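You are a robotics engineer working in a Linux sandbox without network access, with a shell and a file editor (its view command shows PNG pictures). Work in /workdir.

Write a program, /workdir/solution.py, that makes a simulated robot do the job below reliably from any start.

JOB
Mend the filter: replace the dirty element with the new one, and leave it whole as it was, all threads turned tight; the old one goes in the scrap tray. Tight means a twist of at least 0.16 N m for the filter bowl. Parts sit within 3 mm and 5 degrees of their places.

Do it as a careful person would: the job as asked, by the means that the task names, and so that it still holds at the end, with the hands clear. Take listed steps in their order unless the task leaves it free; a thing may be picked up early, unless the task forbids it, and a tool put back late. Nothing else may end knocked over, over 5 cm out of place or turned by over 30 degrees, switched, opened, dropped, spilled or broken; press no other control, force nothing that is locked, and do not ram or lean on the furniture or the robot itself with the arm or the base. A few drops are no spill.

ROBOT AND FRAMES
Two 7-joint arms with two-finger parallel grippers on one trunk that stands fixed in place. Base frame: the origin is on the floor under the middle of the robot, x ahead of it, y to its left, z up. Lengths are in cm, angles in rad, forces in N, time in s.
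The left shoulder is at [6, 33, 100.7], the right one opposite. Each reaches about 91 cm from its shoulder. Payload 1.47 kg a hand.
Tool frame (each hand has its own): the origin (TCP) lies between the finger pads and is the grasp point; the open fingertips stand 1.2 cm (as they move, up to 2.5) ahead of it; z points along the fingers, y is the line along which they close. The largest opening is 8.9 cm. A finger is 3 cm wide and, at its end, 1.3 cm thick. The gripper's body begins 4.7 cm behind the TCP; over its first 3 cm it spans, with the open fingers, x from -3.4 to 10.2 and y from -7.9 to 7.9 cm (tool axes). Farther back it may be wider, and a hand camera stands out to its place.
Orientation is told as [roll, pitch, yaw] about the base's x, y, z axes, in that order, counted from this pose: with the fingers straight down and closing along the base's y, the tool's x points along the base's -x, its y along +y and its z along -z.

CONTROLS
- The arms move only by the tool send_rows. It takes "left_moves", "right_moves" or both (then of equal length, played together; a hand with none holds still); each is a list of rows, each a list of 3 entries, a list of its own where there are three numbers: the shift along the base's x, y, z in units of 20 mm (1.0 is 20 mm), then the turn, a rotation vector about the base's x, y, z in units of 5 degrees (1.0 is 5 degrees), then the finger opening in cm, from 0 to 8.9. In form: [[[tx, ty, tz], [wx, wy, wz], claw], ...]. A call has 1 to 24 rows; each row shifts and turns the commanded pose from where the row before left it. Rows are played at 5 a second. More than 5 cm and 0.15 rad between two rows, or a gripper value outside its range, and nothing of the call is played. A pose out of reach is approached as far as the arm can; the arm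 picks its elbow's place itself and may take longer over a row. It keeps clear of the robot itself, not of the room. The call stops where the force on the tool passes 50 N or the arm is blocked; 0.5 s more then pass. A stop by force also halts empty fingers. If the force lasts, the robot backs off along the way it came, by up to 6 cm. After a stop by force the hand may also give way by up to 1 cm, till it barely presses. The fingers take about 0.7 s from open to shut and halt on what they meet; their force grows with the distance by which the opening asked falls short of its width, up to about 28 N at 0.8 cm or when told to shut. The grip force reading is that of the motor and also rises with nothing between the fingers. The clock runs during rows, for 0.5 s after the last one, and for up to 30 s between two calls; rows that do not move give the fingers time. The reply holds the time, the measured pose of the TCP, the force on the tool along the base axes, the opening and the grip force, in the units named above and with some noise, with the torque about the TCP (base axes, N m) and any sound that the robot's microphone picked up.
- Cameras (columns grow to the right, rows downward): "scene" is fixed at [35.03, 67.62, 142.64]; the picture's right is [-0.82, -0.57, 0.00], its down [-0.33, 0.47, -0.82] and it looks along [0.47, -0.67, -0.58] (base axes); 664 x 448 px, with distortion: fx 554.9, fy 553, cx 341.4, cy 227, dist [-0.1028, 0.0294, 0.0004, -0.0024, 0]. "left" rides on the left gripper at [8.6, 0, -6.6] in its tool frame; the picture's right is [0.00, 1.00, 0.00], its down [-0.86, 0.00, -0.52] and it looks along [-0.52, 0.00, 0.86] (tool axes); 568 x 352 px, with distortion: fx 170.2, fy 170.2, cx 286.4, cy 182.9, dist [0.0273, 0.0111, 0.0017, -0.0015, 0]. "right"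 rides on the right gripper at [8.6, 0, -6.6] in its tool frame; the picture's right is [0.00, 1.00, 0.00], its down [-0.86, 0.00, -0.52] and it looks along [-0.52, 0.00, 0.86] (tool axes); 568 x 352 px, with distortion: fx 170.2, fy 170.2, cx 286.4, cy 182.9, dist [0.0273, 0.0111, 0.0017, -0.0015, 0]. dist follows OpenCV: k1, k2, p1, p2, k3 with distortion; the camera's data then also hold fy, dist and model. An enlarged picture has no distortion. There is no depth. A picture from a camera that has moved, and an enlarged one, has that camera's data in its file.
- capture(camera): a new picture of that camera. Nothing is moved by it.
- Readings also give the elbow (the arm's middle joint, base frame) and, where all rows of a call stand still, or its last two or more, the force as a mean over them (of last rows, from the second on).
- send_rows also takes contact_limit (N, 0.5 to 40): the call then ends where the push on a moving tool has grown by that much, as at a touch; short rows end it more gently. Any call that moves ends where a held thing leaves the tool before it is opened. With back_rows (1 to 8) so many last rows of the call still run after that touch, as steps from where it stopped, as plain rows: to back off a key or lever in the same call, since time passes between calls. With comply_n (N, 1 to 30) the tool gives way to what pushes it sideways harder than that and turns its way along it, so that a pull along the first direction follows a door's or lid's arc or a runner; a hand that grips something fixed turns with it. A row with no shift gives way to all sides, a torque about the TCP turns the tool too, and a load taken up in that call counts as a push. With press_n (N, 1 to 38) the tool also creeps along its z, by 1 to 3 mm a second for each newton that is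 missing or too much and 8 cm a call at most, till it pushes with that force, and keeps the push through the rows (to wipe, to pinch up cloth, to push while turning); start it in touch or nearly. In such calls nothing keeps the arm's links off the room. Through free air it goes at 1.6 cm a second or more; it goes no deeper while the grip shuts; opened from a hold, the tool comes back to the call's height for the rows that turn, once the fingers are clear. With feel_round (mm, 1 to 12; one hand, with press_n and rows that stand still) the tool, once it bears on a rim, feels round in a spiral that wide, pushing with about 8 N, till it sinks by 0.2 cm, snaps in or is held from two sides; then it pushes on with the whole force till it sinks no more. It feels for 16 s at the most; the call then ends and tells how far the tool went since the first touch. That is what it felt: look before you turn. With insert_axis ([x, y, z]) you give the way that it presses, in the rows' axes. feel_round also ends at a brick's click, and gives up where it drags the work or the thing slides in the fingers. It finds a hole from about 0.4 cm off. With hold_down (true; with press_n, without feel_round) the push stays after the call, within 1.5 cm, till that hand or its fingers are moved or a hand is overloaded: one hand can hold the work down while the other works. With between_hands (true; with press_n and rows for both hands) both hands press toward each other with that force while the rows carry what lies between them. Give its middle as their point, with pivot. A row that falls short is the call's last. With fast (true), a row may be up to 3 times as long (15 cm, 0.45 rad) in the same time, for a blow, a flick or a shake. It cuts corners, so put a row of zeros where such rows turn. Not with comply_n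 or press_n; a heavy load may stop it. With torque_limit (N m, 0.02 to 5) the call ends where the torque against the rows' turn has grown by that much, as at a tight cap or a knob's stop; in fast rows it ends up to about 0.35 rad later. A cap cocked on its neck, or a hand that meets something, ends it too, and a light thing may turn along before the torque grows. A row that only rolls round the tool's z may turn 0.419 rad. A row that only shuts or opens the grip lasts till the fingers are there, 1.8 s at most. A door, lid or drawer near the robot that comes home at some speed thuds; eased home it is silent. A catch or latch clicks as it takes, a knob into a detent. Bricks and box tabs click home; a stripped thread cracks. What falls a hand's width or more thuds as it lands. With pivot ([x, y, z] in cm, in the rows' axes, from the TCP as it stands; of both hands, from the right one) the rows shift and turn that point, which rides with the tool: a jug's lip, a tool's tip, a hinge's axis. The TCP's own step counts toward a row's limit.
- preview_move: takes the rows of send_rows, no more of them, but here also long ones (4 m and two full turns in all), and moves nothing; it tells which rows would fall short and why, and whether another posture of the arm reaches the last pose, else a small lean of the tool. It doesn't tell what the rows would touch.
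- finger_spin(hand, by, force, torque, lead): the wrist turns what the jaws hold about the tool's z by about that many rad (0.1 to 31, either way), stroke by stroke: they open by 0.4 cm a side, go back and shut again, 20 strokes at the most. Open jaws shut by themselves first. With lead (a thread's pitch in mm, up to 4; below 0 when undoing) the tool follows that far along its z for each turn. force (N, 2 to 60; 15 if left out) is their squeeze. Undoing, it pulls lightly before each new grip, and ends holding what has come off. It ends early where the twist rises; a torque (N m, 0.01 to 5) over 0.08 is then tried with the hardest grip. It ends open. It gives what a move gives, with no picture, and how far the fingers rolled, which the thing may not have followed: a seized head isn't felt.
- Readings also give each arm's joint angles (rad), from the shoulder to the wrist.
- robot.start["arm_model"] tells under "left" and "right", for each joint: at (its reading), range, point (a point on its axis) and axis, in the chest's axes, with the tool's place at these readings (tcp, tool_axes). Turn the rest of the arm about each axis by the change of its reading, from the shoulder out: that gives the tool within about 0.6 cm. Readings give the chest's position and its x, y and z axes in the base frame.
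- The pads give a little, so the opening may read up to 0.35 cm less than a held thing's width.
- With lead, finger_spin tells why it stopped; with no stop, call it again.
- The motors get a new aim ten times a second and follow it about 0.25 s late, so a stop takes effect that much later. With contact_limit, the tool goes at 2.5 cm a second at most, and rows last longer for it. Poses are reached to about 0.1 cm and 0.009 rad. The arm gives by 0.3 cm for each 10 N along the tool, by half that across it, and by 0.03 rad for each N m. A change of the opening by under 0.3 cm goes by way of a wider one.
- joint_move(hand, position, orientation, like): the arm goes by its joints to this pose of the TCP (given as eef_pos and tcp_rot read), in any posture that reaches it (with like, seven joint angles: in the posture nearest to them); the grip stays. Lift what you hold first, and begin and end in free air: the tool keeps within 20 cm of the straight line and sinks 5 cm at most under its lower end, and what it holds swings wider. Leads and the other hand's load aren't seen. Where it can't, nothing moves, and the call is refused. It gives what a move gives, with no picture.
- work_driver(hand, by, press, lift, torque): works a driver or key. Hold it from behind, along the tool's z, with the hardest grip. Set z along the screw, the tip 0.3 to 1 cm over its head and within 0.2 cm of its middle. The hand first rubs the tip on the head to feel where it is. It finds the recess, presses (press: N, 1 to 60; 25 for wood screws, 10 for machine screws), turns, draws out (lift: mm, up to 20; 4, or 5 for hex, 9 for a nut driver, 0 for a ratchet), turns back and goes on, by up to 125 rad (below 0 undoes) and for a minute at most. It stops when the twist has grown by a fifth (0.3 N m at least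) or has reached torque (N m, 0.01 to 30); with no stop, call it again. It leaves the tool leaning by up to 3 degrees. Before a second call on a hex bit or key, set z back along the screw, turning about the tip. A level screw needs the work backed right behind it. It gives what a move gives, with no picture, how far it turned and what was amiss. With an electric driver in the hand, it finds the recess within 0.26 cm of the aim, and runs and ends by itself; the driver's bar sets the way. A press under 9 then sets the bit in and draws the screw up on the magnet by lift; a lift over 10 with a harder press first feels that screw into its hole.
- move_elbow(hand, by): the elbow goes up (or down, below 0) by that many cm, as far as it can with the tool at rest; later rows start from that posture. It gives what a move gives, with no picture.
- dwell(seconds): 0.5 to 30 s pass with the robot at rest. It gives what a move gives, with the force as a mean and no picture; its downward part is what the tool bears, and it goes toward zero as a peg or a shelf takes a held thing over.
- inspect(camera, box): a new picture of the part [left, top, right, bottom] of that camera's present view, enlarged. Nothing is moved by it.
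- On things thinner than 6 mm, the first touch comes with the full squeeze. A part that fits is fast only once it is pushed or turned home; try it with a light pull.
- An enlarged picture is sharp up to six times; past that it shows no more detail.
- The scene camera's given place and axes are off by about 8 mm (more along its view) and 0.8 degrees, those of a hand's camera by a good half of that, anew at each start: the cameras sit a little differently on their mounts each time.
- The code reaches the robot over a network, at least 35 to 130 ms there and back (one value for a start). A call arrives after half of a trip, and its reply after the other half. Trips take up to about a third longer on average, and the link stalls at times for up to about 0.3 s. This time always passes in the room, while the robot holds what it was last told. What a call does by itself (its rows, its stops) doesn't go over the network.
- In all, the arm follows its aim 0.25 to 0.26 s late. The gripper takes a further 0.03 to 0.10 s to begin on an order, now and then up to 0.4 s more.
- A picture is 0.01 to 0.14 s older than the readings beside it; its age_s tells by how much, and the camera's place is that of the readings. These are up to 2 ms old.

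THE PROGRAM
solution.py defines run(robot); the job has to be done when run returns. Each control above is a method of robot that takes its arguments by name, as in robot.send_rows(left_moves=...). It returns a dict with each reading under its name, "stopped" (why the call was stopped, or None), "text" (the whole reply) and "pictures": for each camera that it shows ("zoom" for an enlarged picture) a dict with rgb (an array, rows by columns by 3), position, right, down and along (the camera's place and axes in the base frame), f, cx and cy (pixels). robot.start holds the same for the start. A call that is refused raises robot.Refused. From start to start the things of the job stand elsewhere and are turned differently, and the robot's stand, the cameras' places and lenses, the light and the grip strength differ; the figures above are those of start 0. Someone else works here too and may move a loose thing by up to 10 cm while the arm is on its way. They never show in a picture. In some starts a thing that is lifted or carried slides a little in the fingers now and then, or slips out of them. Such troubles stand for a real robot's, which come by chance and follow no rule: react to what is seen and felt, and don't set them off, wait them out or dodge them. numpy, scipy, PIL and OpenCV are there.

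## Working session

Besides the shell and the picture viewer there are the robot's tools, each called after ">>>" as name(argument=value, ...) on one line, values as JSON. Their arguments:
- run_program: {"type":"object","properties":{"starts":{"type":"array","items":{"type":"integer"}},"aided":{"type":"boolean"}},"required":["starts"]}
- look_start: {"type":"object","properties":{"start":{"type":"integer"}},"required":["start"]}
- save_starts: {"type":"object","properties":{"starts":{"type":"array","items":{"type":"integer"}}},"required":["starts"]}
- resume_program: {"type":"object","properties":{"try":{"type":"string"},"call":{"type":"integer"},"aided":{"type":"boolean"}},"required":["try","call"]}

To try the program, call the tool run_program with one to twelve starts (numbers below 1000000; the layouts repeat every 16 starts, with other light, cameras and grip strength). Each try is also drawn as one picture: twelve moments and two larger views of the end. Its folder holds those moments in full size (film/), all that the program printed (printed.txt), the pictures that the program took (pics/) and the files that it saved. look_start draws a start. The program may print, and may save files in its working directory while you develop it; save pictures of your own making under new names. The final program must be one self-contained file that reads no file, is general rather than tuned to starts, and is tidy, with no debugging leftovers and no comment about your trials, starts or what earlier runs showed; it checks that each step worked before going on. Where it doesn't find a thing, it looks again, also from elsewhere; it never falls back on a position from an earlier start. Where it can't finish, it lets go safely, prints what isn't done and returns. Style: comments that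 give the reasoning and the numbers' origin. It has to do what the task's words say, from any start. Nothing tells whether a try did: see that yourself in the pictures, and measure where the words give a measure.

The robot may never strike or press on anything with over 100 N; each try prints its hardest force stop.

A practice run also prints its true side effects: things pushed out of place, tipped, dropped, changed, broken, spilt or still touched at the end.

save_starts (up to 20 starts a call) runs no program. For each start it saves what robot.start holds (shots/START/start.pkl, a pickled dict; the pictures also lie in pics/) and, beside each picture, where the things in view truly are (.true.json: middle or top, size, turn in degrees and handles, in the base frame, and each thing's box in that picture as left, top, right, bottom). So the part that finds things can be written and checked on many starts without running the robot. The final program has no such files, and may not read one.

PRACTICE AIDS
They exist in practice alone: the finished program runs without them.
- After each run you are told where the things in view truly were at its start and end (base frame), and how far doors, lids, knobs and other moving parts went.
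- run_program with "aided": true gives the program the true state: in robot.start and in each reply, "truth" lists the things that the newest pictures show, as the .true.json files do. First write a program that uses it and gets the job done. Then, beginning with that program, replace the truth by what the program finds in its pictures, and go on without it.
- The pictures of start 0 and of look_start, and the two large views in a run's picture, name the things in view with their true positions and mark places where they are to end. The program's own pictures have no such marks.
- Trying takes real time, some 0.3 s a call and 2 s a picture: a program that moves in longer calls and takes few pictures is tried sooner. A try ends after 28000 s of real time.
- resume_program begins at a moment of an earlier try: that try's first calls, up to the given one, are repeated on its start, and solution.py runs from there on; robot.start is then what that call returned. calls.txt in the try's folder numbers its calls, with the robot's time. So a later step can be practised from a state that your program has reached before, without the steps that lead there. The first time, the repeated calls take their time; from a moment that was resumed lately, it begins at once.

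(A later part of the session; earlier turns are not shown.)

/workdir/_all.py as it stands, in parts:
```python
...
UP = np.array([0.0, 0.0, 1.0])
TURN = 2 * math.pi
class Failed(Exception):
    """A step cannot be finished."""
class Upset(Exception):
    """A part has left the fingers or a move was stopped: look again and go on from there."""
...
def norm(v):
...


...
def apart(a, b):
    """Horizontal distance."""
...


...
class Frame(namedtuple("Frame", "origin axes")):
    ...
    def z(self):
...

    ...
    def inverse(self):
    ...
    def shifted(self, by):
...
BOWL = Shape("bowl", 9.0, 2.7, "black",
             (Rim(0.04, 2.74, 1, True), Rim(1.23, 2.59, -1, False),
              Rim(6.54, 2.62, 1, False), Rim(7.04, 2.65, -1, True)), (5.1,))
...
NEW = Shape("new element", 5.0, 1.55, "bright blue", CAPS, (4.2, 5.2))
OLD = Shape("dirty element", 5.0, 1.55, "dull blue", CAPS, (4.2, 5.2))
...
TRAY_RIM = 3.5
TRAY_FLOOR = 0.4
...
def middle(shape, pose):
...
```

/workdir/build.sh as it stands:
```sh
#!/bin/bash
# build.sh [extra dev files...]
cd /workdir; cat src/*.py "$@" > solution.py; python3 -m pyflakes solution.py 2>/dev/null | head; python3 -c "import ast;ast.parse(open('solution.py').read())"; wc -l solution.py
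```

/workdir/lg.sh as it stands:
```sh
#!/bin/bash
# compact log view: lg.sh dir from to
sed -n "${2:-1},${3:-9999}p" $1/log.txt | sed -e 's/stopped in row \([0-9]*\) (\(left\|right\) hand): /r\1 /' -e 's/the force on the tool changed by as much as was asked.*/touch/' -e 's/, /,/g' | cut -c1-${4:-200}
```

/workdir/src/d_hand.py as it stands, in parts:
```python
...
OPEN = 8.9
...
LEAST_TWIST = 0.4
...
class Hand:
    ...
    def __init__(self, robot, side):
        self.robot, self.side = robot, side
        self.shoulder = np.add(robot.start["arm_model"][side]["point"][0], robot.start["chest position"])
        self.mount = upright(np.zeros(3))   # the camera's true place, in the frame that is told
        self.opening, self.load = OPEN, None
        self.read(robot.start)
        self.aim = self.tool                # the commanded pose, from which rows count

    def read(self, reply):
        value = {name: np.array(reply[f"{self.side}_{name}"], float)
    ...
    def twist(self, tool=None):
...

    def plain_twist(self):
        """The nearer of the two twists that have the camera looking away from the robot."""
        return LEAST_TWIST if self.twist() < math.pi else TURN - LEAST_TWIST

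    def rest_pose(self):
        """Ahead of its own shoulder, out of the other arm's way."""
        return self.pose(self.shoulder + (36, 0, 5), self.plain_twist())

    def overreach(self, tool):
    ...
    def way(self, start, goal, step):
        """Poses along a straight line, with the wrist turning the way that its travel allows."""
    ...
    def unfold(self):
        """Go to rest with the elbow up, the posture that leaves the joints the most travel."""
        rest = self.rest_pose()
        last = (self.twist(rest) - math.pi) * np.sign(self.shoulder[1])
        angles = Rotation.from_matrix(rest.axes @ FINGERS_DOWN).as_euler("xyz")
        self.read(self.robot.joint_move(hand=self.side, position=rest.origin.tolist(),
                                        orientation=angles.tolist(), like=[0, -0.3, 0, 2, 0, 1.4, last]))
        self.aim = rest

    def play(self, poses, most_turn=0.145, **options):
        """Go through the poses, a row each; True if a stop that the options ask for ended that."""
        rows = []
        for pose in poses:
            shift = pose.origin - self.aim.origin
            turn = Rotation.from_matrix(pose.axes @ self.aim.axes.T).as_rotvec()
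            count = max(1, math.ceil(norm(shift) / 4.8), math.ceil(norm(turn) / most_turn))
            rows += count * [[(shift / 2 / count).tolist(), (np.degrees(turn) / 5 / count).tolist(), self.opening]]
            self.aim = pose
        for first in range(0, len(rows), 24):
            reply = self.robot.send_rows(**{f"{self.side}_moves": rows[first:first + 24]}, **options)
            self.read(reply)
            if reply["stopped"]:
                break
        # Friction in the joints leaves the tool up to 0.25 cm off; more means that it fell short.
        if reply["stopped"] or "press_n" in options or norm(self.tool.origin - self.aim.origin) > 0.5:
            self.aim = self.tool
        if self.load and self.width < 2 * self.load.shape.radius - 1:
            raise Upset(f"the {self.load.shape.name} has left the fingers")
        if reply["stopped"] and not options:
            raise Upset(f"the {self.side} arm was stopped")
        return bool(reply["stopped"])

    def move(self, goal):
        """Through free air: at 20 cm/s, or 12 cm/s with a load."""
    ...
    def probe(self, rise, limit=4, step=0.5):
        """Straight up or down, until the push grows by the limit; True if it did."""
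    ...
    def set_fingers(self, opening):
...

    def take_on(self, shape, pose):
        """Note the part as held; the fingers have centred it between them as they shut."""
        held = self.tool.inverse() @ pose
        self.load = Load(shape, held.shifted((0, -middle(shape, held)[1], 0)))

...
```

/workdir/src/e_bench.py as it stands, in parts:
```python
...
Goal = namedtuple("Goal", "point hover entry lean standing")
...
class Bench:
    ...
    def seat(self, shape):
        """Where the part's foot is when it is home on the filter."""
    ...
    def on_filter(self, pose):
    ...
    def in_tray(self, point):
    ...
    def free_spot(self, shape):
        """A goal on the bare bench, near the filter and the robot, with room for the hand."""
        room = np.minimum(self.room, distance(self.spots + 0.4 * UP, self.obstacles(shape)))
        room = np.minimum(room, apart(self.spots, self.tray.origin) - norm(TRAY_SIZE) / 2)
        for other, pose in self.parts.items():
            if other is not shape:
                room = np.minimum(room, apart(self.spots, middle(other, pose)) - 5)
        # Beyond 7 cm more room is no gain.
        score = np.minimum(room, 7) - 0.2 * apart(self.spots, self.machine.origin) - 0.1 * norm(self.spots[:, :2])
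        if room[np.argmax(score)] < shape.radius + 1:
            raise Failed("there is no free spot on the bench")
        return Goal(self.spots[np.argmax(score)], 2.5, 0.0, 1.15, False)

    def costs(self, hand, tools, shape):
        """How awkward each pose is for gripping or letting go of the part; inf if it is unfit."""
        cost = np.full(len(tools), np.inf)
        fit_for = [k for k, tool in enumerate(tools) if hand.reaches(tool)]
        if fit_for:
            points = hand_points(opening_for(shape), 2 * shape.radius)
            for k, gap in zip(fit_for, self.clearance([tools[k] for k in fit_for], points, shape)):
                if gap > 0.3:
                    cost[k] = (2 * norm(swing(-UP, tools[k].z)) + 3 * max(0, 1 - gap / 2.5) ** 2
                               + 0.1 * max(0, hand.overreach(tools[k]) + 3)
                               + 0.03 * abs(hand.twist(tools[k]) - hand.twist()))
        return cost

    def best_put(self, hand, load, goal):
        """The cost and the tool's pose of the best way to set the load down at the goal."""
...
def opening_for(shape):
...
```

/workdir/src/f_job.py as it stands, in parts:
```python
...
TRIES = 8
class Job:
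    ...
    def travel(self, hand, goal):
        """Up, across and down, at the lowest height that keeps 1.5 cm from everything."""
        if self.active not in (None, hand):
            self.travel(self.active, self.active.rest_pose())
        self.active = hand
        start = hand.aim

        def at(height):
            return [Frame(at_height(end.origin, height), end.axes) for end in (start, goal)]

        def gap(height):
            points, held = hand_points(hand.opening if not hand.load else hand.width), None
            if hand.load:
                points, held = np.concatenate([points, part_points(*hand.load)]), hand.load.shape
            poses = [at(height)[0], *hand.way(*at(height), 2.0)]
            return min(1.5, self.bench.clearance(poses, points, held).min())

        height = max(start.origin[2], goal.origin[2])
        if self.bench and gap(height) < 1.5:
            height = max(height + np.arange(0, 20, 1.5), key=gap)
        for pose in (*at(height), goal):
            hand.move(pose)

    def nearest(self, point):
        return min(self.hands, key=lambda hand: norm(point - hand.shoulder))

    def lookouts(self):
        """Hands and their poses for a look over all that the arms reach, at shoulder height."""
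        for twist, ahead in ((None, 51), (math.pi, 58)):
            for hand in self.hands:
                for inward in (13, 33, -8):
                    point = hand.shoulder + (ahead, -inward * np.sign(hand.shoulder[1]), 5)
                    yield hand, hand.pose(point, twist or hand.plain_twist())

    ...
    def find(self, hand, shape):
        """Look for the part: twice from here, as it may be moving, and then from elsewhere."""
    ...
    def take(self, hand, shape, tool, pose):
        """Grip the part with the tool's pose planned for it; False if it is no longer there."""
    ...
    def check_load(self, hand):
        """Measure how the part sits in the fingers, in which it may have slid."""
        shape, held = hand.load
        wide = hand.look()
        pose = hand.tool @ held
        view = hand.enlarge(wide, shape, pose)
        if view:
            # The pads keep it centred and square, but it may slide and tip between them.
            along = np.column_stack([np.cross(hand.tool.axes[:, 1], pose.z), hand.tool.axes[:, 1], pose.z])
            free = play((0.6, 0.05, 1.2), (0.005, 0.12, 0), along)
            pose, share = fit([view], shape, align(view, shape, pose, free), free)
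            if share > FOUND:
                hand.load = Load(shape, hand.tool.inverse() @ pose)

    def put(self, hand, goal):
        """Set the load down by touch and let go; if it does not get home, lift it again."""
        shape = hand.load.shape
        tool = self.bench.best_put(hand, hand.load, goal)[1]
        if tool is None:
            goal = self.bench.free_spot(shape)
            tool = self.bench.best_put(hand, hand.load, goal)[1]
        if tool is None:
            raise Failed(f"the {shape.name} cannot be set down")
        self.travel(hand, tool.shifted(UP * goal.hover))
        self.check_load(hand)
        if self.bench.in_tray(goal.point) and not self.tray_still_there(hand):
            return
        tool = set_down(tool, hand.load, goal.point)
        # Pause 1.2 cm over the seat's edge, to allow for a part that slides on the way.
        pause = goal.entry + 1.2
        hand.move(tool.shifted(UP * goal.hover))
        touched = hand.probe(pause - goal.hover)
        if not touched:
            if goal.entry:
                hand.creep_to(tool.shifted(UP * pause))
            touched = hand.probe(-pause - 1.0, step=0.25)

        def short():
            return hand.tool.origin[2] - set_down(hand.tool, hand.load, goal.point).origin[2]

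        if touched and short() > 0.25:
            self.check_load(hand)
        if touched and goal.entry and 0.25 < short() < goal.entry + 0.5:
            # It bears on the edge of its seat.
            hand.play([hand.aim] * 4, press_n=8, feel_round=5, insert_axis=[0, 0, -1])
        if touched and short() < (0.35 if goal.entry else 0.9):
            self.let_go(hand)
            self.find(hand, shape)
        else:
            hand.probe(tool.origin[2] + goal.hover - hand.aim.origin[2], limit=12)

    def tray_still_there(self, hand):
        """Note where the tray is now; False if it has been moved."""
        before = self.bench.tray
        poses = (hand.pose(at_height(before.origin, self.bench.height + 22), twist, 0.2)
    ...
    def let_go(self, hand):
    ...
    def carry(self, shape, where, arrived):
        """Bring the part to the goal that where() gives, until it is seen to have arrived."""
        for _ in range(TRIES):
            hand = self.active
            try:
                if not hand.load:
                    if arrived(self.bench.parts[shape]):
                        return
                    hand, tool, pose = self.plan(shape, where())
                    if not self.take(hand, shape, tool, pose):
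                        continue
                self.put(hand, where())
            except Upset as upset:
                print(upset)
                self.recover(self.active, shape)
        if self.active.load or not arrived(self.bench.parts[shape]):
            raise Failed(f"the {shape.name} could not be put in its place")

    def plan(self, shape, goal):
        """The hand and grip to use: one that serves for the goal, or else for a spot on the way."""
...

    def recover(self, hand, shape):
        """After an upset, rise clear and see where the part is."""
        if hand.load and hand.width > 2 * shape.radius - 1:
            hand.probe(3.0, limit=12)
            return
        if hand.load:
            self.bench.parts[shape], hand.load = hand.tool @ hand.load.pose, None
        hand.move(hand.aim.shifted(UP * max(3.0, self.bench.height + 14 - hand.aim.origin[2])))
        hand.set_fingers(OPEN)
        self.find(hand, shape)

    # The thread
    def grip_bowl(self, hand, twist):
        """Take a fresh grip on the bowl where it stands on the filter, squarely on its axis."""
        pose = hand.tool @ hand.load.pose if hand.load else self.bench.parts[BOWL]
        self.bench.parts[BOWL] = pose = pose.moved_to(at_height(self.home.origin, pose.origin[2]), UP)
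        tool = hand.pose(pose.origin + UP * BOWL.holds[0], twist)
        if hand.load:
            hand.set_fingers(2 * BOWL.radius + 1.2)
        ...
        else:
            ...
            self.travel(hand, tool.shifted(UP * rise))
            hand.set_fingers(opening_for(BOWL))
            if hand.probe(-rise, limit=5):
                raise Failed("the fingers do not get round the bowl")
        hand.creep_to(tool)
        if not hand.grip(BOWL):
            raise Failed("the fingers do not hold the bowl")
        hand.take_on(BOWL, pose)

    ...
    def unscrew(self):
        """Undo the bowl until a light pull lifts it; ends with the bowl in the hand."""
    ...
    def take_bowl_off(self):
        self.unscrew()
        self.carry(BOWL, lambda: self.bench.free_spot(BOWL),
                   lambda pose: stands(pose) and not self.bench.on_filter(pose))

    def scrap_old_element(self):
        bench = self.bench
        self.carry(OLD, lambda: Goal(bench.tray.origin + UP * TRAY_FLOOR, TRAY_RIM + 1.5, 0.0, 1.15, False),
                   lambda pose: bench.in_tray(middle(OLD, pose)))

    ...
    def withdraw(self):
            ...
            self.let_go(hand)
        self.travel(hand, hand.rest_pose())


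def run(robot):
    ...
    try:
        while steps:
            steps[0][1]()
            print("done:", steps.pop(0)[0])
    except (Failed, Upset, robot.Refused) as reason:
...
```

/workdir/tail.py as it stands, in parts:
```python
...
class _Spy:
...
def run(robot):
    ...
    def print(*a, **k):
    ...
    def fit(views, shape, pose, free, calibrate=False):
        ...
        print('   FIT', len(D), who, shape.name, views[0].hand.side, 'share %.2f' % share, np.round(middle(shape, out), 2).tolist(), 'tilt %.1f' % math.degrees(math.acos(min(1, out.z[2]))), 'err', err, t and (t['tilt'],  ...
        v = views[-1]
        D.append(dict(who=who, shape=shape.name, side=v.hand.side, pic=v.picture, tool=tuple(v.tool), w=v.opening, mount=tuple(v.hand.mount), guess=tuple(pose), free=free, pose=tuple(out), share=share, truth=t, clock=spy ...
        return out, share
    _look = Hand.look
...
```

```bash
cd /workdir && python3 - <<'E'
def sub(f,*pairs):
    s=open(f).read()
    for a,b in pairs:
        assert s.count(a)==1,(f,s.count(a),a)
        s=s.replace(a,b)
    open(f,'w').write(s)
open('ed.py','w').write('''def sub(f,*pairs):
    f='/workdir/'+f;s=open(f).read()
    for a,b in pairs:
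        assert s.count(a)==1,(f,s.count(a),a)
        s=s.replace(a,b)
    open(f,'w').write(s)
''')
sub('src/d_hand.py',
('''        self.opening, self.load = OPEN, None
''','''        self.opening, self.load = OPEN, None
        # Of the two twists that have the camera looking away from the robot, the one at which
        # an elbow that stands out to the side leaves the last joint more travel.
        self.plain = LEAST_TWIST if side == "left" else TURN - LEAST_TWIST
'''),
('''    def plain_twist(self):
        """The nearer of the two twists that have the camera looking away from the robot."""
        return LEAST_TWIST if self.twist() < math.pi else TURN - LEAST_TWIST

    def rest_pose(self):
        """Ahead of its own shoulder, out of the other arm's way."""
        return self.pose(self.shoulder + (36, 0, 5), self.plain_twist())
''','''    def rest_pose(self, twist):
        """Ahead of its own shoulder, out of the other arm's way."""
        return self.pose(self.shoulder + (36, 0, 5), twist)
'''),
('''        rest = self.rest_pose()
        last = (self.twist(rest) - math.pi) * np.sign(self.shoulder[1])
''','''        rest = self.rest_pose(self.plain)
'''),
('''        self.read(self.robot.joint_move(hand=self.side, position=rest.origin.tolist(),
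                                        orientation=angles.tolist(), like=[0, -0.3, 0, 2, 0, 1.4, last]))
''','''        self.read(self.robot.joint_move(hand=self.side, position=rest.origin.tolist(), orientation=angles.tolist(),
                                        like=[0, -0.3, 0, 2, 0, 1.4, LEAST_TWIST - math.pi]))
'''),
('''        # Friction in the joints leaves the tool up to 0.25 cm off; more means that it fell short.
        if reply["stopped"] or "press_n" in options or norm(self.tool.origin - self.aim.origin) > 0.5:
            self.aim = self.tool
''','''        # Friction in the joints and a push leave the tool a few mm off; more means that it fell short.
        miss = self.aim.inverse() @ self.tool
        short = norm(miss.origin) > 0.8 or Rotation.from_matrix(miss.axes).magnitude() > 0.08
        ended = reply["stopped"] or "press_n" in options
        if ended or short:
            self.aim = self.tool
'''),
('''        if reply["stopped"] and not options:
            raise Upset(f"the {self.side} arm was stopped")
''','''        if (ended and not options) or (short and not ended):
            raise Upset(f"the {self.side} hand did not get where it was sent")
'''))
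sub('src/e_bench.py',
('''    def costs(self, hand''','''    def note_taken(self, point):
        """Something unseen stands there."""
        self.room = np.minimum(self.room, apart(self.spots, point) - 5)

    def costs(self, hand'''),
('''        return Goal(self.spots[np.argmax(score)], 2.5, 0.0, 1.15, False)''','''        # Feel the way down from over an element's height, in case one has been moved there.
        return Goal(self.spots[np.argmax(score)], NEW.length + 1.0, 0.0, 1.15, False)'''))
s=open('src/f_job.py').read()
s=s.replace('hand.plain_twist()','hand.plain')
open('src/f_job.py','w').write(s)
sub('src/f_job.py',
('''            self.travel(self.active, self.active.rest_pose())
        self.active = hand
''','''            self.park()
        self.active = hand
'''),
('''    def nearest(self''','''    def park(self):
        """Take the working hand to rest, and undo the drift of its elbow."""
        hand = self.active
        self.travel(hand, hand.rest_pose(np.clip(hand.twist(), 1.2, TURN - 1.2)))
        hand.unfold()

    def nearest(self'''),
('''            # The pads keep it centred and square, but it may slide and tip between them.
            along = np.column_stack([np.cross(hand.tool.axes[:, 1], pose.z), hand.tool.axes[:, 1], pose.z])
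            free = play((0.6, 0.05, 1.2), (0.005, 0.12, 0), along)
''','''            # The pads keep it centred and square, and its weight draws it downward.
            free = play((0.06, 0.06, 1.2), (0.005, 0.005, 0))
'''),
('''        tool = self.bench.best_put(hand, hand.load, goal)[1]
        if tool is None:
            goal = self.bench.free_spot(shape)
            tool = self.bench.best_put(hand, hand.load, goal)[1]
        if tool is None:
            raise Failed(f"the {shape.name} cannot be set down")
        self.travel(hand, tool.shifted(UP * goal.hover))
        self.check_load(hand)
        if self.bench.in_tray(goal.point) and not self.tray_still_there(hand):
            return
''','''        tool = self.bench.best_put(hand, hand.load, goal)[1]
        if tool is None:
            return False
        self.travel(hand, tool.shifted(UP * goal.hover))
        self.check_load(hand)
        if self.bench.in_tray(goal.point) and not self.tray_still_there(hand):
            return self.put(hand, self.bench.in_scrap())
'''),
('''"""Set the load down by touch and let go; if it does not get home, lift it again."""''','''"""Set the load down by touch and let go; False if it does not get home and is still held."""'''),
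('''        if touched and short() > 0.25:
            self.check_load(hand)
        if touched and goal.entry and 0.25 < short() < goal.entry + 0.5:
            # It bears on the edge of its seat.
            hand.play([hand.aim] * 4, press_n=8, feel_round=5, insert_axis=[0, 0, -1])
        if touched and short() < (0.35 if goal.entry else 0.9):
            self.let_go(hand)
            self.find(hand, shape)
        else:
            hand.probe(tool.origin[2] + goal.hover - hand.aim.origin[2], limit=12)
''','''        if touched and short() > 0.25:
            self.check_load(hand)
        if touched and goal.entry and 0.25 < short() < goal.entry + 0.8:
            # It bears on the edge of its seat.
            hand.play([hand.aim] * 4, press_n=8, feel_round=5, insert_axis=[0, 0, -1])
        # Within 1 cm of home it rests safely, and the look that follows tells the rest.
        if touched and short() < 1.0:
            self.let_go(hand)
            self.find(hand, shape)
            return True
        hand.probe(tool.origin[2] + goal.hover - hand.aim.origin[2], limit=12)
        self.bench.note_taken(goal.point)
        return False
'''),
('''            hand = self.active
            try:
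                if not hand.load:
                    if arrived(self.bench.parts[shape]):
                        return
                    hand, tool, pose = self.plan(shape, where())
                    if not self.take(hand, shape, tool, pose):
                        continue
                self.put(hand, where())
            except Upset as upset:
                print(upset)
                self.recover(self.active, shape)
''','''            hand = self.active
            if not hand.load:
                if arrived(self.bench.parts[shape]):
                    return
                hand, tool, pose = self.plan(shape, where())
                if not self.take(hand, shape, tool, pose):
                    continue
            # Where this grip does not serve, set the part on the bench and take a fresh one.
            if not self.put(hand, where()):
                self.put(hand, self.bench.free_spot(shape))
'''),
('''    def recover(self, hand, shape):
        """After an upset, rise clear and see where the part is."""
        if hand.load and hand.width > 2 * shape.radius - 1:
            hand.probe(3.0, limit=12)
            return
        if hand.load:
            self.bench.parts[shape], hand.load = hand.tool @ hand.load.pose, None
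        hand.move(hand.aim.shifted(UP * max(3.0, self.bench.height + 14 - hand.aim.origin[2])))
        hand.set_fingers(OPEN)
        self.find(hand, shape)
''','''    def recover(self):
        """After an upset, rise clear, straighten the arm out, and look for a part that was lost."""
        hand, lost = self.active, None
        if hand.load and not hand.holds():
            lost = hand.load.shape
            self.bench.parts[lost], hand.load = hand.tool @ hand.load.pose, None
        elif hand.load and self.bench.on_filter(hand.tool @ hand.load.pose) and self.is_low(hand):
            self.let_go(hand)
        if not hand.load:
            hand.set_fingers(max(hand.opening, hand.width + 1))
        hand.probe(8.0, limit=12, step=1.0)
        if lost:
            hand.set_fingers(OPEN)
            self.find(hand, lost)
        else:
            self.park()

    def is_low(self, hand):
        """Whether the load is down on the filter, where it may be fast."""
        return (hand.tool @ hand.load.pose).origin[2] < self.bench.seat(hand.load.shape)[2] + 1.0

    def persist(self, step):
        """Do the step, going on after each upset from the state that it left."""
        for _ in range(TRIES):
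            try:
                return step()
            except Upset as upset:
                print(upset)
                self.recover()
        raise Failed("it was upset again and again")
'''),
('''                raise Failed("the fingers do not get round the bowl")''','''                raise Upset("the fingers do not get round the bowl")'''),
('''            raise Failed("the fingers do not hold the bowl")''','''            hand.set_fingers(opening_for(BOWL))
            raise Upset("the fingers do not hold the bowl")'''),
('''        self.unscrew()
        self.carry(BOWL, lambda: self.bench.free_spot(BOWL),''','''        if not self.active.load and self.bench.on_filter(self.bench.parts[BOWL]):
            self.unscrew()
        self.carry(BOWL, lambda: self.bench.free_spot(BOWL),'''),
('''        bench = self.bench
        self.carry(OLD, lambda: Goal(bench.tray.origin + UP * TRAY_FLOOR, TRAY_RIM + 1.5, 0.0, 1.15, False),
                   lambda pose: bench.in_tray(middle(OLD, pose)))''','''        self.carry(OLD, self.bench.in_scrap, lambda pose: self.bench.in_tray(middle(OLD, pose)))'''),
('''        self.travel(hand, hand.rest_pose())
''','''        self.park()
'''),
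('''            steps[0][1]()
''','''            job.persist(steps[0][1])
'''))
sub('src/e_bench.py',('''    def note_taken(self''','''    def in_scrap(self):
        return Goal(self.tray.origin + UP * TRAY_FLOOR, TRAY_RIM + 1.5, 0.0, 1.15, False)

    def note_taken(self'''))
sub('src/d_hand.py',('''        if self.load and self.width < 2 * self.load.shape.radius - 1:
''','''        if self.load and not self.holds():
'''),('''    def take_on(self''','''    def holds(self):
        return self.width > 2 * self.load.shape.radius - 1

    def take_on(self'''))
sub('tail.py',('''        v = views[-1]
''','''        v = views[-1]
        if who == 'check_load' and t: print('      INHAND true', np.round((np.array(t['centre']) - v.tool.origin) @ v.tool.axes, 2).tolist(), 'was', np.round((middle(shape, v.tool @ v.hand.load.pose) - v.tool.origin) @ v.tool.axes, 2).tolist(), 'tool tilt %.1f' % math.degrees(math.acos(min(1, -v.tool.z[2]))), file=log)
'''))
E
./build.sh tail.py
```

```text
1382 solution.py
```

>>> run_program(starts=[16,21,23,26,27,22], aided=true)

```text
start 16: the program ran to its end; ended at 376 s after 257 calls; force stops 0; side effects: none; picture: runs/017_start16/film.png
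truly, at the start (base frame, cm): element middle [72.9, 20.5, 76.5], turned 51.0 degrees; filter bowl middle [68.5, 4.0, 83.0], turned -90.0 degrees; dirty element middle [68.5, 4.0, 82.0], turned -90.0 degrees; filter scrap top [62.3, -18.3, 74.4], turned -122.0 degrees; scrap tray middle [62.3, -18.3, 75.7], turned -122.0 degrees
truly, at the end (base frame, cm): element middle [68.5, 3.9, 82.0], turned 36.0 degrees; filter bowl middle [68.5, 4.0, 83.0], turned 110.0 degrees; dirty element middle [62.0, -18.2, 76.9], turned -120.0 degrees; filter scrap top [62.3, -18.3, 74.4], turned -122.0 degrees; scrap tray middle [62.3, -18.3, 75.7], turned -122.0 degrees
done: find the parts
done: take the bowl off
done: put the dirty element in the scrap tray
done: fit the new element
the bowl was turned down with 0.86 N m
done: screw the bowl on tight

start 21: the program ran to its end; ended at 444 s after 293 calls; force stops 0; side effects: none; picture: runs/017_start21/film.png
truly, at the start (base frame, cm): element middle [73.5, 13.4, 76.5], turned -32.0 degrees; filter bowl middle [68.5, 4.0, 83.0], turned -90.0 degrees; dirty element middle [68.5, 4.0, 82.0], turned -90.0 degrees; filter scrap top [61.1, -13.6, 74.4], turned -110.0 degrees; scrap tray middle [61.1, -13.6, 75.7], turned -110.0 degrees
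truly, at the end (base frame, cm): element middle [68.5, 4.0, 82.0], turned -31.0 degrees; filter bowl middle [68.5, 4.0, 83.0], turned -72.0 degrees; dirty element middle [60.9, -13.8, 76.9], turned -26.0 degrees; filter scrap top [61.1, -13.6, 74.4], turned -110.0 degrees; scrap tray middle [61.1, -13.6, 75.7], turned -110.0 degrees
done: find the parts
done: take the bowl off
done: put the dirty element in the scrap tray
done: fit the new element
the bowl was turned down with 0.29 N m
done: screw the bowl on tight

start 23: the program ran to its end; ended at 390 s after 266 calls; force stops 0; side effects: none; picture: runs/017_start23/film.png
truly, at the start (base frame, cm): element middle [65.1, 32.1, 76.5], turned 103.0 degrees; filter bowl middle [68.5, 4.0, 83.0], turned -90.0 degrees; dirty element middle [68.5, 4.0, 82.0], turned -90.0 degrees; filter scrap top [72.0, -24.4, 74.4], turned -64.0 degrees
truly, at the end (base frame, cm): element middle [68.5, 4.0, 82.0], turned 74.0 degrees; filter bowl middle [68.5, 4.0, 83.0], turned 5.0 degrees; dirty element middle [71.5, -24.4, 76.9], turned -105.0 degrees; filter scrap top [72.0, -24.4, 74.4], turned -64.0 degrees; scrap tray middle [72.0, -24.4, 75.7], turned -64.0 degrees
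done: find the parts
done: take the bowl off
done: put the dirty element in the scrap tray
done: fit the new element
the bowl was turned down with 0.52 N m
done: screw the bowl on tight

start 26: the program ran to its end; ended at 403 s after 281 calls; force stops 0; side effects: none; picture: runs/017_start26/film.png
truly, at the start (base frame, cm): element middle [76.3, 25.6, 76.5], turned 71.0 degrees; filter bowl middle [68.5, 14.0, 83.0], turned -90.0 degrees; dirty element middle [68.5, 14.0, 82.0], turned -90.0 degrees; filter scrap top [67.9, -13.8, 74.4], turned -107.0 degrees; scrap tray middle [67.9, -13.8, 75.7], turned -107.0 degrees
truly, at the end (base frame, cm): element middle [68.4, 14.0, 82.0], turned 75.0 degrees; filter bowl middle [68.5, 14.0, 83.0], turned -141.0 degrees; dirty element middle [68.1, -13.8, 76.9], turned -180.0 degrees; filter scrap top [68.0, -13.8, 74.4], turned -107.0 degrees; scrap tray middle [68.0, -13.8, 75.7], turned -107.0 degrees
done: find the parts
done: take the bowl off
done: put the dirty element in the scrap tray
done: fit the new element
the bowl was turned down with 0.27 N m
done: screw the bowl on tight

start 27: the program ran to its end; ended at 403 s after 265 calls; force stops 0; side effects: none; picture: runs/017_start27/film.png
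truly, at the start (base frame, cm): element middle [62.3, 10.6, 76.5], turned -168.0 degrees; filter bowl middle [68.5, -1.0, 83.0], turned -90.0 degrees; dirty element middle [68.5, -1.0, 82.0], turned -90.0 degrees; filter scrap top [70.3, -23.0, 74.4], turned -79.0 degrees; scrap tray middle [70.3, -23.0, 75.7], turned -79.0 degrees
truly, at the end (base frame, cm): element middle [68.5, -1.0, 82.0], turned 162.0 degrees; filter bowl middle [68.5, -1.0, 83.0], turned -69.0 degrees; dirty element middle [70.0, -22.9, 76.9], turned -60.0 degrees; filter scrap top [70.3, -23.0, 74.4], turned -79.0 degrees; scrap tray middle [70.3, -23.0, 75.7], turned -79.0 degrees
done: find the parts
done: take the bowl off
done: put the dirty element in the scrap tray
done: fit the new element
the bowl was turned down with 0.29 N m
done: screw the bowl on tight

start 22: the program ran to its end; ended at 416 s after 274 calls; force stops 0; side effects: none; picture: runs/017_start22/film.png
truly, at the start (base frame, cm): element middle [70.6, 14.0, 76.5], turned 18.0 degrees; filter bowl middle [68.5, 4.0, 83.0], turned -90.0 degrees; dirty element middle [68.5, 4.0, 82.0], turned -90.0 degrees; filter scrap top [61.9, -14.6, 74.4], turned -113.0 degrees; scrap tray middle [61.9, -14.6, 75.7], turned -113.0 degrees
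truly, at the end (base frame, cm): element middle [68.6, 4.0, 82.0], turned 3.0 degrees; filter bowl middle [68.5, 4.0, 83.0], turned -90.0 degrees; dirty element middle [61.8, -14.5, 76.9], turned -165.0 degrees; filter scrap top [61.9, -14.6, 74.4], turned -113.0 degrees; scrap tray middle [61.9, -14.6, 75.7], turned -113.0 degrees
done: find the parts
done: take the bowl off
done: put the dirty element in the scrap tray
done: fit the new element
the bowl was turned down with 0.95 N m
done: screw the bowl on tight
```

```bash
cd /workdir && for s in 16 26; do n=$(grep -n "fit the new" runs/017_start$s/log.txt | cut -d: -f1); ./lg.sh runs/017_start$s $n 999 210 | sed -e 's/q \[[^]]*\]//' -e "s/'name.*'centre'//" -e "s/'size[^]]*\]//"; done
```

```text
PRINT done: fit the new element
173 252.5 l take/travel/move 4 [56.52,3.74,88.35] [0.0,-0.002,-0.002] F [-1.1,-0.8,0.1] Tz 0.0 w 5.24   
174 253.4 l take/travel/move 1 [56.53,3.85,86.08] [0.002,-0.002,-0.002] F [0.2,0.4,0.7] Tz 0.03 w 5.24   
175 254.9 l carry/take/set_fingers 3 [56.54,3.84,86.09] [0.002,-0.002,-0.002] F [0.8,0.5,-0.2] Tz 0.0 w 7.59   
   FIT 51 spot bowl left share 0.92 [56.43,3.98,78.62] tilt 0.0 err [-0.07,0.08,0.12] (0,-54.0) 
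179 257.1 l take/travel/move 1 [56.54,3.84,86.09] [0.002,-0.002,-0.002] F [0.0,0.0,0.6] Tz 0.05 w 7.59   
180 258.1 l take/travel/move 1 [56.47,3.84,86.17] [0.002,-0.002,-0.002] F [-0.1,-0.2,-0.1] Tz 0.0 w 7.59   
181 261.6 l carry/take/probe 14 [56.39,4.01,79.1] [0.002,-0.002,-0.002] F [0.3,0.0,0.9] Tz 0.0 w 7.59   
   FIT 53 spot bowl left share 0.86 [56.48,4.0,78.6] tilt 0.0 err [-0.02,0.1,0.1] (0,-54.0) 
185 264.6 l take/grip/set_fingers 3 [56.38,4.0,79.12] [0.002,-0.002,-0.002] F [0.9,-0.5,0.1] Tz 0.01 w 5.14   
186 266.1 l carry/take/probe 4 [56.42,3.94,81.22] [0.0,-0.002,-0.002] F [0.1,-0.3,-0.3] Tz 0.03 w 5.14   
187 268.0 l put/travel/move 5 [56.52,3.82,91.52] [0.002,-0.002,0.0] F [0.5,0.0,0.0] Tz 0.02 w 5.14   
188 272.8 l put/travel/move 20 [68.57,3.85,91.53] [0.003,-0.005,2.876] F [-0.3,0.3,-1.6] Tz 0.02 w 5.14   
   FIT 55 check_load bowl left share 0.78 [68.55,3.86,91.09] tilt 0.3 err [0.15,-0.04,0.39] (0,111.0) 
      INHAND true [-0.16,-0.03,0.88] was [-0.1,0.0,0.53] tool tilt 0.2
192 275.1 l carry/put/move 1 [68.55,3.83,91.58] [0.003,-0.003,2.875] F [0.3,0.6,-0.7] Tz -0.02 w 5.14   
193 278.1 l carry/put/probe 12 [68.47,4.0,85.64] [0.003,-0.003,2.875] F [0.0,-0.3,-0.7] Tz 0.0 w 5.14   
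194 280.1 l carry/put/probe 11 [68.59,3.95,84.47] [0.003,-0.003,2.875] F [0.4,-0.9,0.7] Tz 0.01 w 5.14  STOP r7 touch
   FIT 57 check_load bowl left share 0.69 [68.68,3.99,84.1] tilt 0.4 err [0.18,-0.01,0.5] (0,111.0) 
      INHAND true [-0.1,-0.03,0.87] was [-0.01,-0.03,0.49] tool tilt 0.2
198 285.8 l put_bowl_on/carry/put 4 [68.59,3.95,84.47] [0.002,-0.004,2.881] F [0.0,1.3,1.6] Tz -0.02 w 5.14  STOP r4 it sank and bears again,or is held from two sides; the commanded p
199 287.4 l put/let_go/set_fingers 3 [68.59,3.95,84.48] [0.002,-0.004,2.881] F [0.2,-0.2,0.3] Tz 0.02 w 7.55   
200 288.5 l put/let_go/move 2 [68.61,3.92,91.54] [0.002,-0.004,2.881] F [-0.1,-0.3,0.0] Tz -0.01 w 7.55   
   FIT 59 spot bowl left share 0.83 [68.48,4.06,83.78] tilt 0.3 err [-0.02,0.06,0.18] (0,111.0) 
204 291.1 l grip_bowl/travel/move 3 [68.52,3.95,91.63] [0.001,-0.001,2.466] F [-0.8,0.0,0.1] Tz 0.0 w 7.55   
205 292.0 l grip_bowl/travel/move 1 [68.59,4.06,91.37] [0.002,-0.002,2.47] F [0.4,0.3,0.1] Tz 0.01 w 7.55   
206 293.2 l screw_on/grip_bowl/set_fingers 3 [68.58,4.07,91.37] [0.002,-0.002,2.47] F [-0.4,0.6,-0.5] Tz -0.01 w 7.55   
207 296.6 l screw_on/grip_bowl/probe 14 [68.56,4.06,84.33] [0.002,-0.002,2.47] F [-0.4,0.9,0.5] Tz 0.03 w 7.55   
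208 298.3 l grip_bowl/grip/set_fingers 3 [68.49,4.0,84.32] [0.003,-0.002,2.468] F [-2.1,-1.6,0.1] Tz 0.04 w 5.18   
   TWIST 0.045 {: [68.5,4.0,83.6],,'yaw': 111.0,'tilt': 0,'foot_top_z': [79.1,88.1]}
211 303.1 l screw_on/wind/roll 10 [68.59,3.8,84.39] [-0.003,-0.002,-1.094] F [3.5,-2.4,0.4] Tz -0.6 w 5.21   
212 307.4 l screw_on/wind/roll 18 [68.71,4.06,84.25] [-0.002,-0.005,0.206] F [4.1,0.0,1.7] Tz 0.01 w 5.21   
213 308.8 l wind/grip_bowl/set_fingers 3 [68.5,4.05,84.08] [-0.002,-0.002,0.204] F [0.2,0.0,-1.0] Tz -0.02 w 6.62   
214 312.4 l wind/grip_bowl/roll 14 [68.56,3.98,84.1] [0.002,-0.003,-1.077] F [0.1,-0.3,1.0] Tz -0.01 w 6.62   
215 313.2 l grip_bowl/creep_to/move 1 [68.49,4.05,84.17] [0.002,-0.003,-1.079] F [0.5,-0.1,-0.9] Tz 0.01 w 6.62   
216 314.8 l grip_bowl/grip/set_fingers 3 [68.47,4.04,84.18] [0.0,-0.003,-1.08] F [-1.8,-0.8,-0.2] Tz 0.01 w 5.19   
217 319.1 l screw_on/wind/roll 18 [68.46,4.0,84.08] [0.0,-0.004,0.192] F [-4.4,-1.8,-0.5] Tz 0.03 w 5.19   
218 320.9 l wind/grip_bowl/set_fingers 3 [68.46,4.0,84.07] [0.002,-0.004,0.188] F [0.4,-0.1,-0.2] Tz -0.03 w 6.6   
219 324.3 l wind/grip_bowl/roll 14 [68.59,4.0,84.03] [0.002,-0.002,-1.078] F [-0.1,0.4,-0.4] Tz -0.03 w 6.6   
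220 325.1 l grip_bowl/creep_to/move 1 [68.59,4.03,84.0] [0.0,-0.002,-1.082] F [0.1,-0.2,0.1] Tz 0.0 w 6.6   
221 326.4 l wind/grip_bowl/creep_to 3 [68.44,4.04,84.1] [0.0,-0.002,-1.082] F [-1.0,-0.1,0.2] Tz -0.02 w 6.6   
222 327.8 l grip_bowl/grip/set_fingers 3 [68.48,4.06,84.12] [0.002,-0.002,-1.082] F [1.7,1.0,1.9] Tz -0.02 w 5.16   
223 332.0 l screw_on/wind/roll 18 [68.46,4.0,83.95] [0.002,-0.002,0.197] F [0.5,0.8,-0.4] Tz -0.04 w 5.16   
224 333.4 l wind/grip_bowl/set_fingers 3 [68.43,3.93,83.98] [0.002,-0.002,0.197] F [0.0,0.8,0.3] Tz 0.0 w 6.57   
225 336.9 l wind/grip_bowl/roll 14 [68.5,4.0,83.94] [-0.004,0.0,-1.082] F [-0.6,0.2,-0.3] Tz 0.0 w 6.57   
226 337.7 l grip_bowl/creep_to/move 1 [68.64,4.05,83.94] [-0.003,0.0,-1.087] F [-1.0,-0.7,0.2] Tz -0.01 w 6.57   
227 338.9 l wind/grip_bowl/creep_to 3 [68.49,4.02,83.95] [-0.003,0.0,-1.087] F [0.9,0.2,0.2] Tz -0.03 w 6.57   
228 340.5 l grip_bowl/grip/set_fingers 3 [68.48,4.01,83.96] [-0.003,0.0,-1.087] F [-0.5,0.5,0.2] Tz 0.0 w 5.12   
229 343.4 l screw_on/wind/roll 11 [68.5,3.99,83.85] [-0.004,0.0,2.148] F [5.5,0.1,-0.5] Tz 0.02 w 5.12   
   TWIST 0.025 {: [68.5,4.0,83.0],,'yaw': 159.0,'tilt': 0,'foot_top_z': [78.5,87.5]}
232 346.4 l screw_on/wind/roll 1 [68.5,3.99,83.84] [-0.004,0.0,1.899] F [3.2,-0.8,-1.0] Tz 0.02 w 5.12   
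   TWIST 0.030 {: [68.5,4.0,83.0],,'yaw': 144.0,'tilt': 0,'foot_top_z': [78.5,87.5]}
235 349.5 l screw_on/wind/roll 1 [68.49,3.99,83.83] [-0.005,0.0,1.647] F [6.4,-1.3,-0.5] Tz 0.15 w 5.12   
   TWIST 0.105 {: [68.5,4.0,83.0],,'yaw': 130.0,'tilt': 0,'foot_top_z': [78.5,87.5]}
238 352.6 l screw_on/wind/roll 1 [68.49,3.99,83.83] [-0.004,0.0,1.445] F [2.8,-0.6,-0.6] Tz 0.22 w 5.12   
   TWIST 0.205 {: [68.5,4.0,83.0],,'yaw': 118.0,'tilt': 0,'foot_top_z': [78.5,87.5]}
241 355.7 l screw_on/wind/roll 1 [68.49,3.99,83.83] [-0.005,-0.002,1.335] F [3.7,-0.6,-0.3] Tz 0.27 w 5.12   
   TWIST 0.300 {: [68.5,4.0,83.0],,'yaw': 112.0,'tilt': 0,'foot_top_z': [78.5,87.5]}
244 358.8 l screw_on/wind/roll 1 [68.49,3.99,83.83] [-0.005,-0.001,1.3] F [2.6,0.5,0.0] Tz 0.27 w 5.12   
   TWIST 0.230 {: [68.5,4.0,83.0],,'yaw': 110.0,'tilt': 0,'foot_top_z': [78.5,87.5]}
247 362.0 l screw_on/wind/roll 1 [68.52,4.1,83.85] [-0.002,0.0,1.236] F [5.8,-0.2,0.2] Tz 0.98 w 5.2   
   TWIST 0.910 {: [68.5,4.0,83.0],,'yaw': 110.0,'tilt': 0,'foot_top_z': [78.5,87.5]}
250 366.3 l screw_on/let_go/set_fingers 3 [68.54,4.11,83.85] [-0.002,0.002,1.232] F [-0.2,-0.3,0.3] Tz -0.02 w 7.55   
251 367.3 l screw_on/let_go/move 2 [68.26,3.9,90.69] [-0.002,0.0,1.206] F [0.0,-0.5,0.0] Tz -0.02 w 7.55   
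   FIT 61 spot bowl left share 0.88 [68.49,4.13,82.94] tilt 0.8 err [-0.01,0.13,-0.06] (0,110.0) 
PRINT the bowl was turned down with 0.86 N m
PRINT done: screw the bowl on tight
255 370.4 l park/travel/move 4 [68.52,3.77,105.8] [-0.143,0.012,1.204] F [-0.3,0.1,-0.1] Tz 0.0 w 7.55   
256 373.2 l park/travel/move 10 [42.02,32.82,105.74] [-0.004,-0.002,1.639] F [-0.8,0.1,-0.5] Tz 0.02 w 7.55   
257 375.5 l withdraw/park/unfold 0 [42.02,32.92,105.7] [0.0,0.0,0.398] F [0.3,-0.1,0.1] Tz 0.05 w 7.55   
PRINT done: fit the new element
205 294.2 l take/travel/move 3 [56.39,12.82,87.91] [0.0,-0.003,-1.567] F [0.2,0.3,-0.5] Tz 0.01 w 5.3   
206 294.9 l take/travel/move 1 [56.35,12.76,85.84] [-0.002,-0.003,-1.567] F [-0.6,-0.3,0.2] Tz -0.01 w 5.3   
207 296.3 l carry/take/set_fingers 3 [56.33,12.76,85.81] [-0.002,-0.003,-1.567] F [-0.3,-0.7,0.1] Tz 0.0 w 7.6   
   FIT 59 spot bowl left share 0.91 [56.5,12.85,78.61] tilt 0.0 err [0.1,-0.05,0.11] (0,-57.0) 
211 298.3 l take/travel/move 1 [56.38,12.67,85.92] [-0.002,-0.003,-1.567] F [0.3,-0.4,-0.1] Tz 0.07 w 7.6   
212 299.8 l take/travel/move 1 [56.38,12.67,86.04] [-0.002,-0.003,-1.567] F [-1.4,0.4,-0.2] Tz 0.04 w 7.6   
213 303.2 l carry/take/probe 14 [56.44,12.74,79.14] [-0.002,-0.003,-1.567] F [0.1,-0.4,-0.4] Tz -0.01 w 7.6   
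   FIT 61 spot bowl left share 0.84 [56.49,12.84,78.59] tilt 0.0 err [0.09,-0.06,0.09] (0,-57.0) 
217 306.0 l take/grip/set_fingers 3 [56.43,12.73,79.16] [-0.002,-0.003,-1.567] F [0.6,-0.1,0.0] Tz 0.02 w 5.15   
218 307.4 l carry/take/probe 4 [56.43,12.74,81.07] [-0.002,-0.003,-1.567] F [0.6,-1.0,-0.7] Tz 0.02 w 5.15   
219 309.1 l put/travel/move 5 [56.48,13.02,91.39] [-0.002,-0.003,-1.567] F [-0.1,0.5,-0.3] Tz -0.01 w 5.15   
220 312.2 l put/travel/move 12 [68.21,13.9,91.64] [-0.007,-0.002,-3.137] F [-0.7,0.1,-1.0] Tz 0.0 w 5.15   
   FIT 63 check_load bowl left share 0.67 [68.33,13.98,90.93] tilt 0.2 err [0.03,0.08,0.03] (0,-147.0) 
      INHAND true [0.1,0.03,0.7] was [0.11,0.0,0.57] tool tilt 0.5
224 314.2 l carry/put/move 1 [68.13,13.83,91.69] [-0.007,-0.002,-3.137] F [-0.6,1.0,-0.3] Tz -0.01 w 5.15   
225 317.2 l carry/put/probe 12 [68.35,13.94,85.93] [-0.007,-0.004,-3.135] F [0.7,-0.1,-0.7] Tz 0.0 w 5.15   
226 319.6 l carry/put/probe 11 [68.34,13.98,84.29] [-0.003,-0.003,-3.14] F [1.7,0.9,1.2] Tz -0.03 w 5.15  STOP r9 touch
227 320.9 l put/let_go/set_fingers 3 [68.23,13.86,84.3] [-0.003,-0.003,-3.14] F [-0.1,0.3,0.1] Tz 0.03 w 7.59   
228 321.9 l put/let_go/move 2 [68.38,13.76,91.45] [-0.003,-0.003,-3.14] F [0.3,0.1,-0.4] Tz 0.01 w 7.59   
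   FIT 65 spot bowl left share 0.81 [68.62,13.95,83.72] tilt 0.2 err [0.12,-0.05,0.12] (0,-146.0) 
232 324.0 l grip_bowl/travel/move 1 [68.43,13.73,91.46] [-0.003,-0.003,-3.14] F [0.5,0.2,-0.1] Tz 0.0 w 7.59   
233 326.4 l grip_bowl/travel/move 9 [68.46,13.79,91.2] [-0.002,-0.006,-1.99] F [-0.2,0.3,1.0] Tz 0.0 w 7.59   
234 327.5 l screw_on/grip_bowl/set_fingers 3 [68.47,13.83,91.21] [-0.002,-0.006,-1.992] F [-0.1,-0.1,0.0] Tz 0.04 w 7.59   
235 331.1 l screw_on/grip_bowl/probe 14 [68.43,13.85,84.26] [-0.002,-0.006,-1.992] F [-0.5,0.8,0.3] Tz -0.01 w 7.59   
236 332.2 l screw_on/grip_bowl/creep_to 3 [68.49,13.93,84.26] [-0.002,-0.006,-1.992] F [0.6,0.9,-0.1] Tz -0.02 w 7.59   
237 333.8 l grip_bowl/grip/set_fingers 3 [68.47,13.93,84.27] [-0.002,-0.006,-1.992] F [0.0,-0.3,-0.7] Tz -0.02 w 5.13   
   TWIST 0.015 {: [68.5,14.0,83.6],,'yaw': -146.0,'tilt': 0,'foot_top_z': [79.1,88.1]}
240 337.3 l screw_on/wind/roll 4 [68.55,13.91,84.27] [0.0,-0.005,-0.969] F [2.4,-1.2,-0.7] Tz -0.99 w 5.21   
241 341.4 l screw_on/wind/roll 18 [68.61,14.03,84.13] [0.0,-0.007,0.342] F [3.8,1.8,0.0] Tz 0.03 w 5.21   
242 343.2 l wind/grip_bowl/set_fingers 3 [68.61,14.04,84.12] [0.0,-0.006,0.342] F [-0.5,0.1,-0.7] Tz 0.02 w 6.59   
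243 346.7 l wind/grip_bowl/roll 14 [68.4,13.99,84.01] [-0.005,-0.005,-0.939] F [-0.5,0.0,-0.4] Tz 0.0 w 6.59   
244 347.5 l grip_bowl/creep_to/move 1 [68.33,13.93,84.14] [-0.003,-0.005,-0.943] F [-0.6,0.1,0.8] Tz -0.01 w 6.59   
245 348.7 l wind/grip_bowl/creep_to 3 [68.49,13.93,84.13] [-0.005,-0.005,-0.943] F [0.5,-0.4,-0.1] Tz -0.03 w 6.59   
246 350.2 l grip_bowl/grip/set_fingers 3 [68.53,13.97,84.15] [-0.002,-0.007,-0.941] F [2.7,0.4,0.6] Tz -0.02 w 5.19   
247 354.4 l screw_on/wind/roll 18 [68.53,14.0,83.99] [-0.002,-0.007,0.34] F [-0.9,1.7,1.5] Tz 0.02 w 5.19   
248 355.8 l wind/grip_bowl/set_fingers 3 [68.57,13.81,83.91] [-0.002,-0.007,0.34] F [0.3,0.7,-0.5] Tz -0.01 w 6.55   
249 359.1 l wind/grip_bowl/roll 14 [68.54,13.91,83.9] [-0.002,-0.007,-0.937] F [-0.5,1.1,-0.8] Tz 0.0 w 6.55   
250 359.9 l grip_bowl/creep_to/move 1 [68.39,13.9,83.88] [0.0,-0.007,-0.939] F [-0.7,0.4,0.0] Tz 0.02 w 6.55   
251 361.1 l wind/grip_bowl/creep_to 3 [68.52,13.9,83.88] [-0.002,-0.007,-0.939] F [0.0,0.1,-0.5] Tz 0.0 w 6.55   
252 362.6 l grip_bowl/grip/set_fingers 3 [68.56,13.93,83.91] [0.0,-0.007,-0.939] F [0.5,0.7,-0.1] Tz 0.03 w 5.15   
253 366.8 l screw_on/wind/roll 18 [68.58,14.03,83.74] [0.0,-0.007,0.339] F [-2.8,2.7,0.6] Tz 0.06 w 5.15   
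254 368.2 l wind/grip_bowl/set_fingers 3 [68.56,13.92,83.72] [-0.002,-0.007,0.344] F [0.1,1.2,-0.4] Tz -0.01 w 6.55   
255 371.7 l wind/grip_bowl/roll 14 [68.53,13.9,83.84] [-0.003,-0.002,-0.939] F [0.5,-0.8,-0.2] Tz 0.01 w 6.55   
256 372.4 l grip_bowl/creep_to/move 1 [68.45,13.84,83.84] [-0.003,-0.002,-0.937] F [0.5,-0.3,0.2] Tz 0.01 w 6.55   
257 373.6 l wind/grip_bowl/creep_to 3 [68.47,13.99,83.84] [-0.003,-0.002,-0.937] F [-0.2,-0.3,0.8] Tz 0.0 w 6.55   
258 375.0 l grip_bowl/grip/set_fingers 3 [68.53,13.98,83.9] [-0.003,-0.002,-0.939] F [0.4,-0.6,-0.5] Tz 0.04 w 5.2   
259 377.9 l screw_on/wind/roll 11 [68.49,14.01,83.78] [-0.004,-0.002,2.288] F [-2.1,1.9,3.2] Tz 0.04 w 5.2   
   TWIST 0.065 {: [68.5,14.0,83.0],,'yaw': -98.0,'tilt': 0,'foot_top_z': [78.5,87.5]}
262 380.8 l screw_on/wind/roll 1 [68.5,14.02,83.78] [-0.004,-0.002,2.069] F [-2.3,1.9,3.5] Tz 0.07 w 5.2   
   TWIST 0.045 {: [68.5,14.0,83.0],,'yaw': -110.0,'tilt': 0,'foot_top_z': [78.5,87.5]}
265 383.7 l screw_on/wind/roll 1 [68.5,14.02,83.77] [-0.004,-0.002,1.831] F [-0.2,0.1,3.0] Tz 0.07 w 5.2   
   TWIST 0.080 {: [68.5,14.0,83.0],,'yaw': -124.0,'tilt': 0,'foot_top_z': [78.5,87.5]}
268 386.6 l screw_on/wind/roll 1 [68.5,14.02,83.76] [-0.003,-0.002,1.628] F [1.6,1.1,1.8] Tz 0.2 w 5.2   
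   TWIST 0.180 {: [68.5,14.0,83.0],,'yaw': -136.0,'tilt': 0,'foot_top_z': [78.5,87.5]}
271 389.4 l screw_on/wind/roll 1 [68.5,14.02,83.76] [-0.004,-0.002,1.529] F [-0.3,0.3,3.8] Tz 0.32 w 5.2   
   TWIST 0.285 {: [68.5,14.0,83.0],,'yaw': -142.0,'tilt': 0,'foot_top_z': [78.5,87.5]}
274 392.9 l screw_on/let_go/set_fingers 3 [68.49,14.03,83.56] [-0.003,-0.002,1.524] F [0.3,-0.7,0.8] Tz 0.02 w 7.55   
275 393.9 l screw_on/let_go/move 2 [68.48,13.92,90.4] [-0.003,0.0,1.524] F [-0.9,0.1,0.7] Tz 0.02 w 7.55   
   FIT 67 spot bowl left share 0.88 [68.59,13.88,83.19] tilt 0.3 err [0.09,-0.12,0.19] (0,-141.0) 
PRINT the bowl was turned down with 0.27 N m
PRINT done: screw the bowl on tight
279 396.6 l park/travel/move 4 [68.6,14.09,105.67] [-0.021,0.0,1.522] F [0.4,-0.8,0.5] Tz 0.03 w 7.55   
280 399.9 l park/travel/move 9 [41.81,32.95,105.55] [0.0,0.0,1.813] F [0.2,0.4,0.1] Tz 0.02 w 7.55   
281 402.9 l withdraw/park/unfold 0 [42.02,33.01,105.7] [-0.002,-0.001,0.398] F [-0.8,-0.1,-0.3] Tz -0.01 w 7.55   
```

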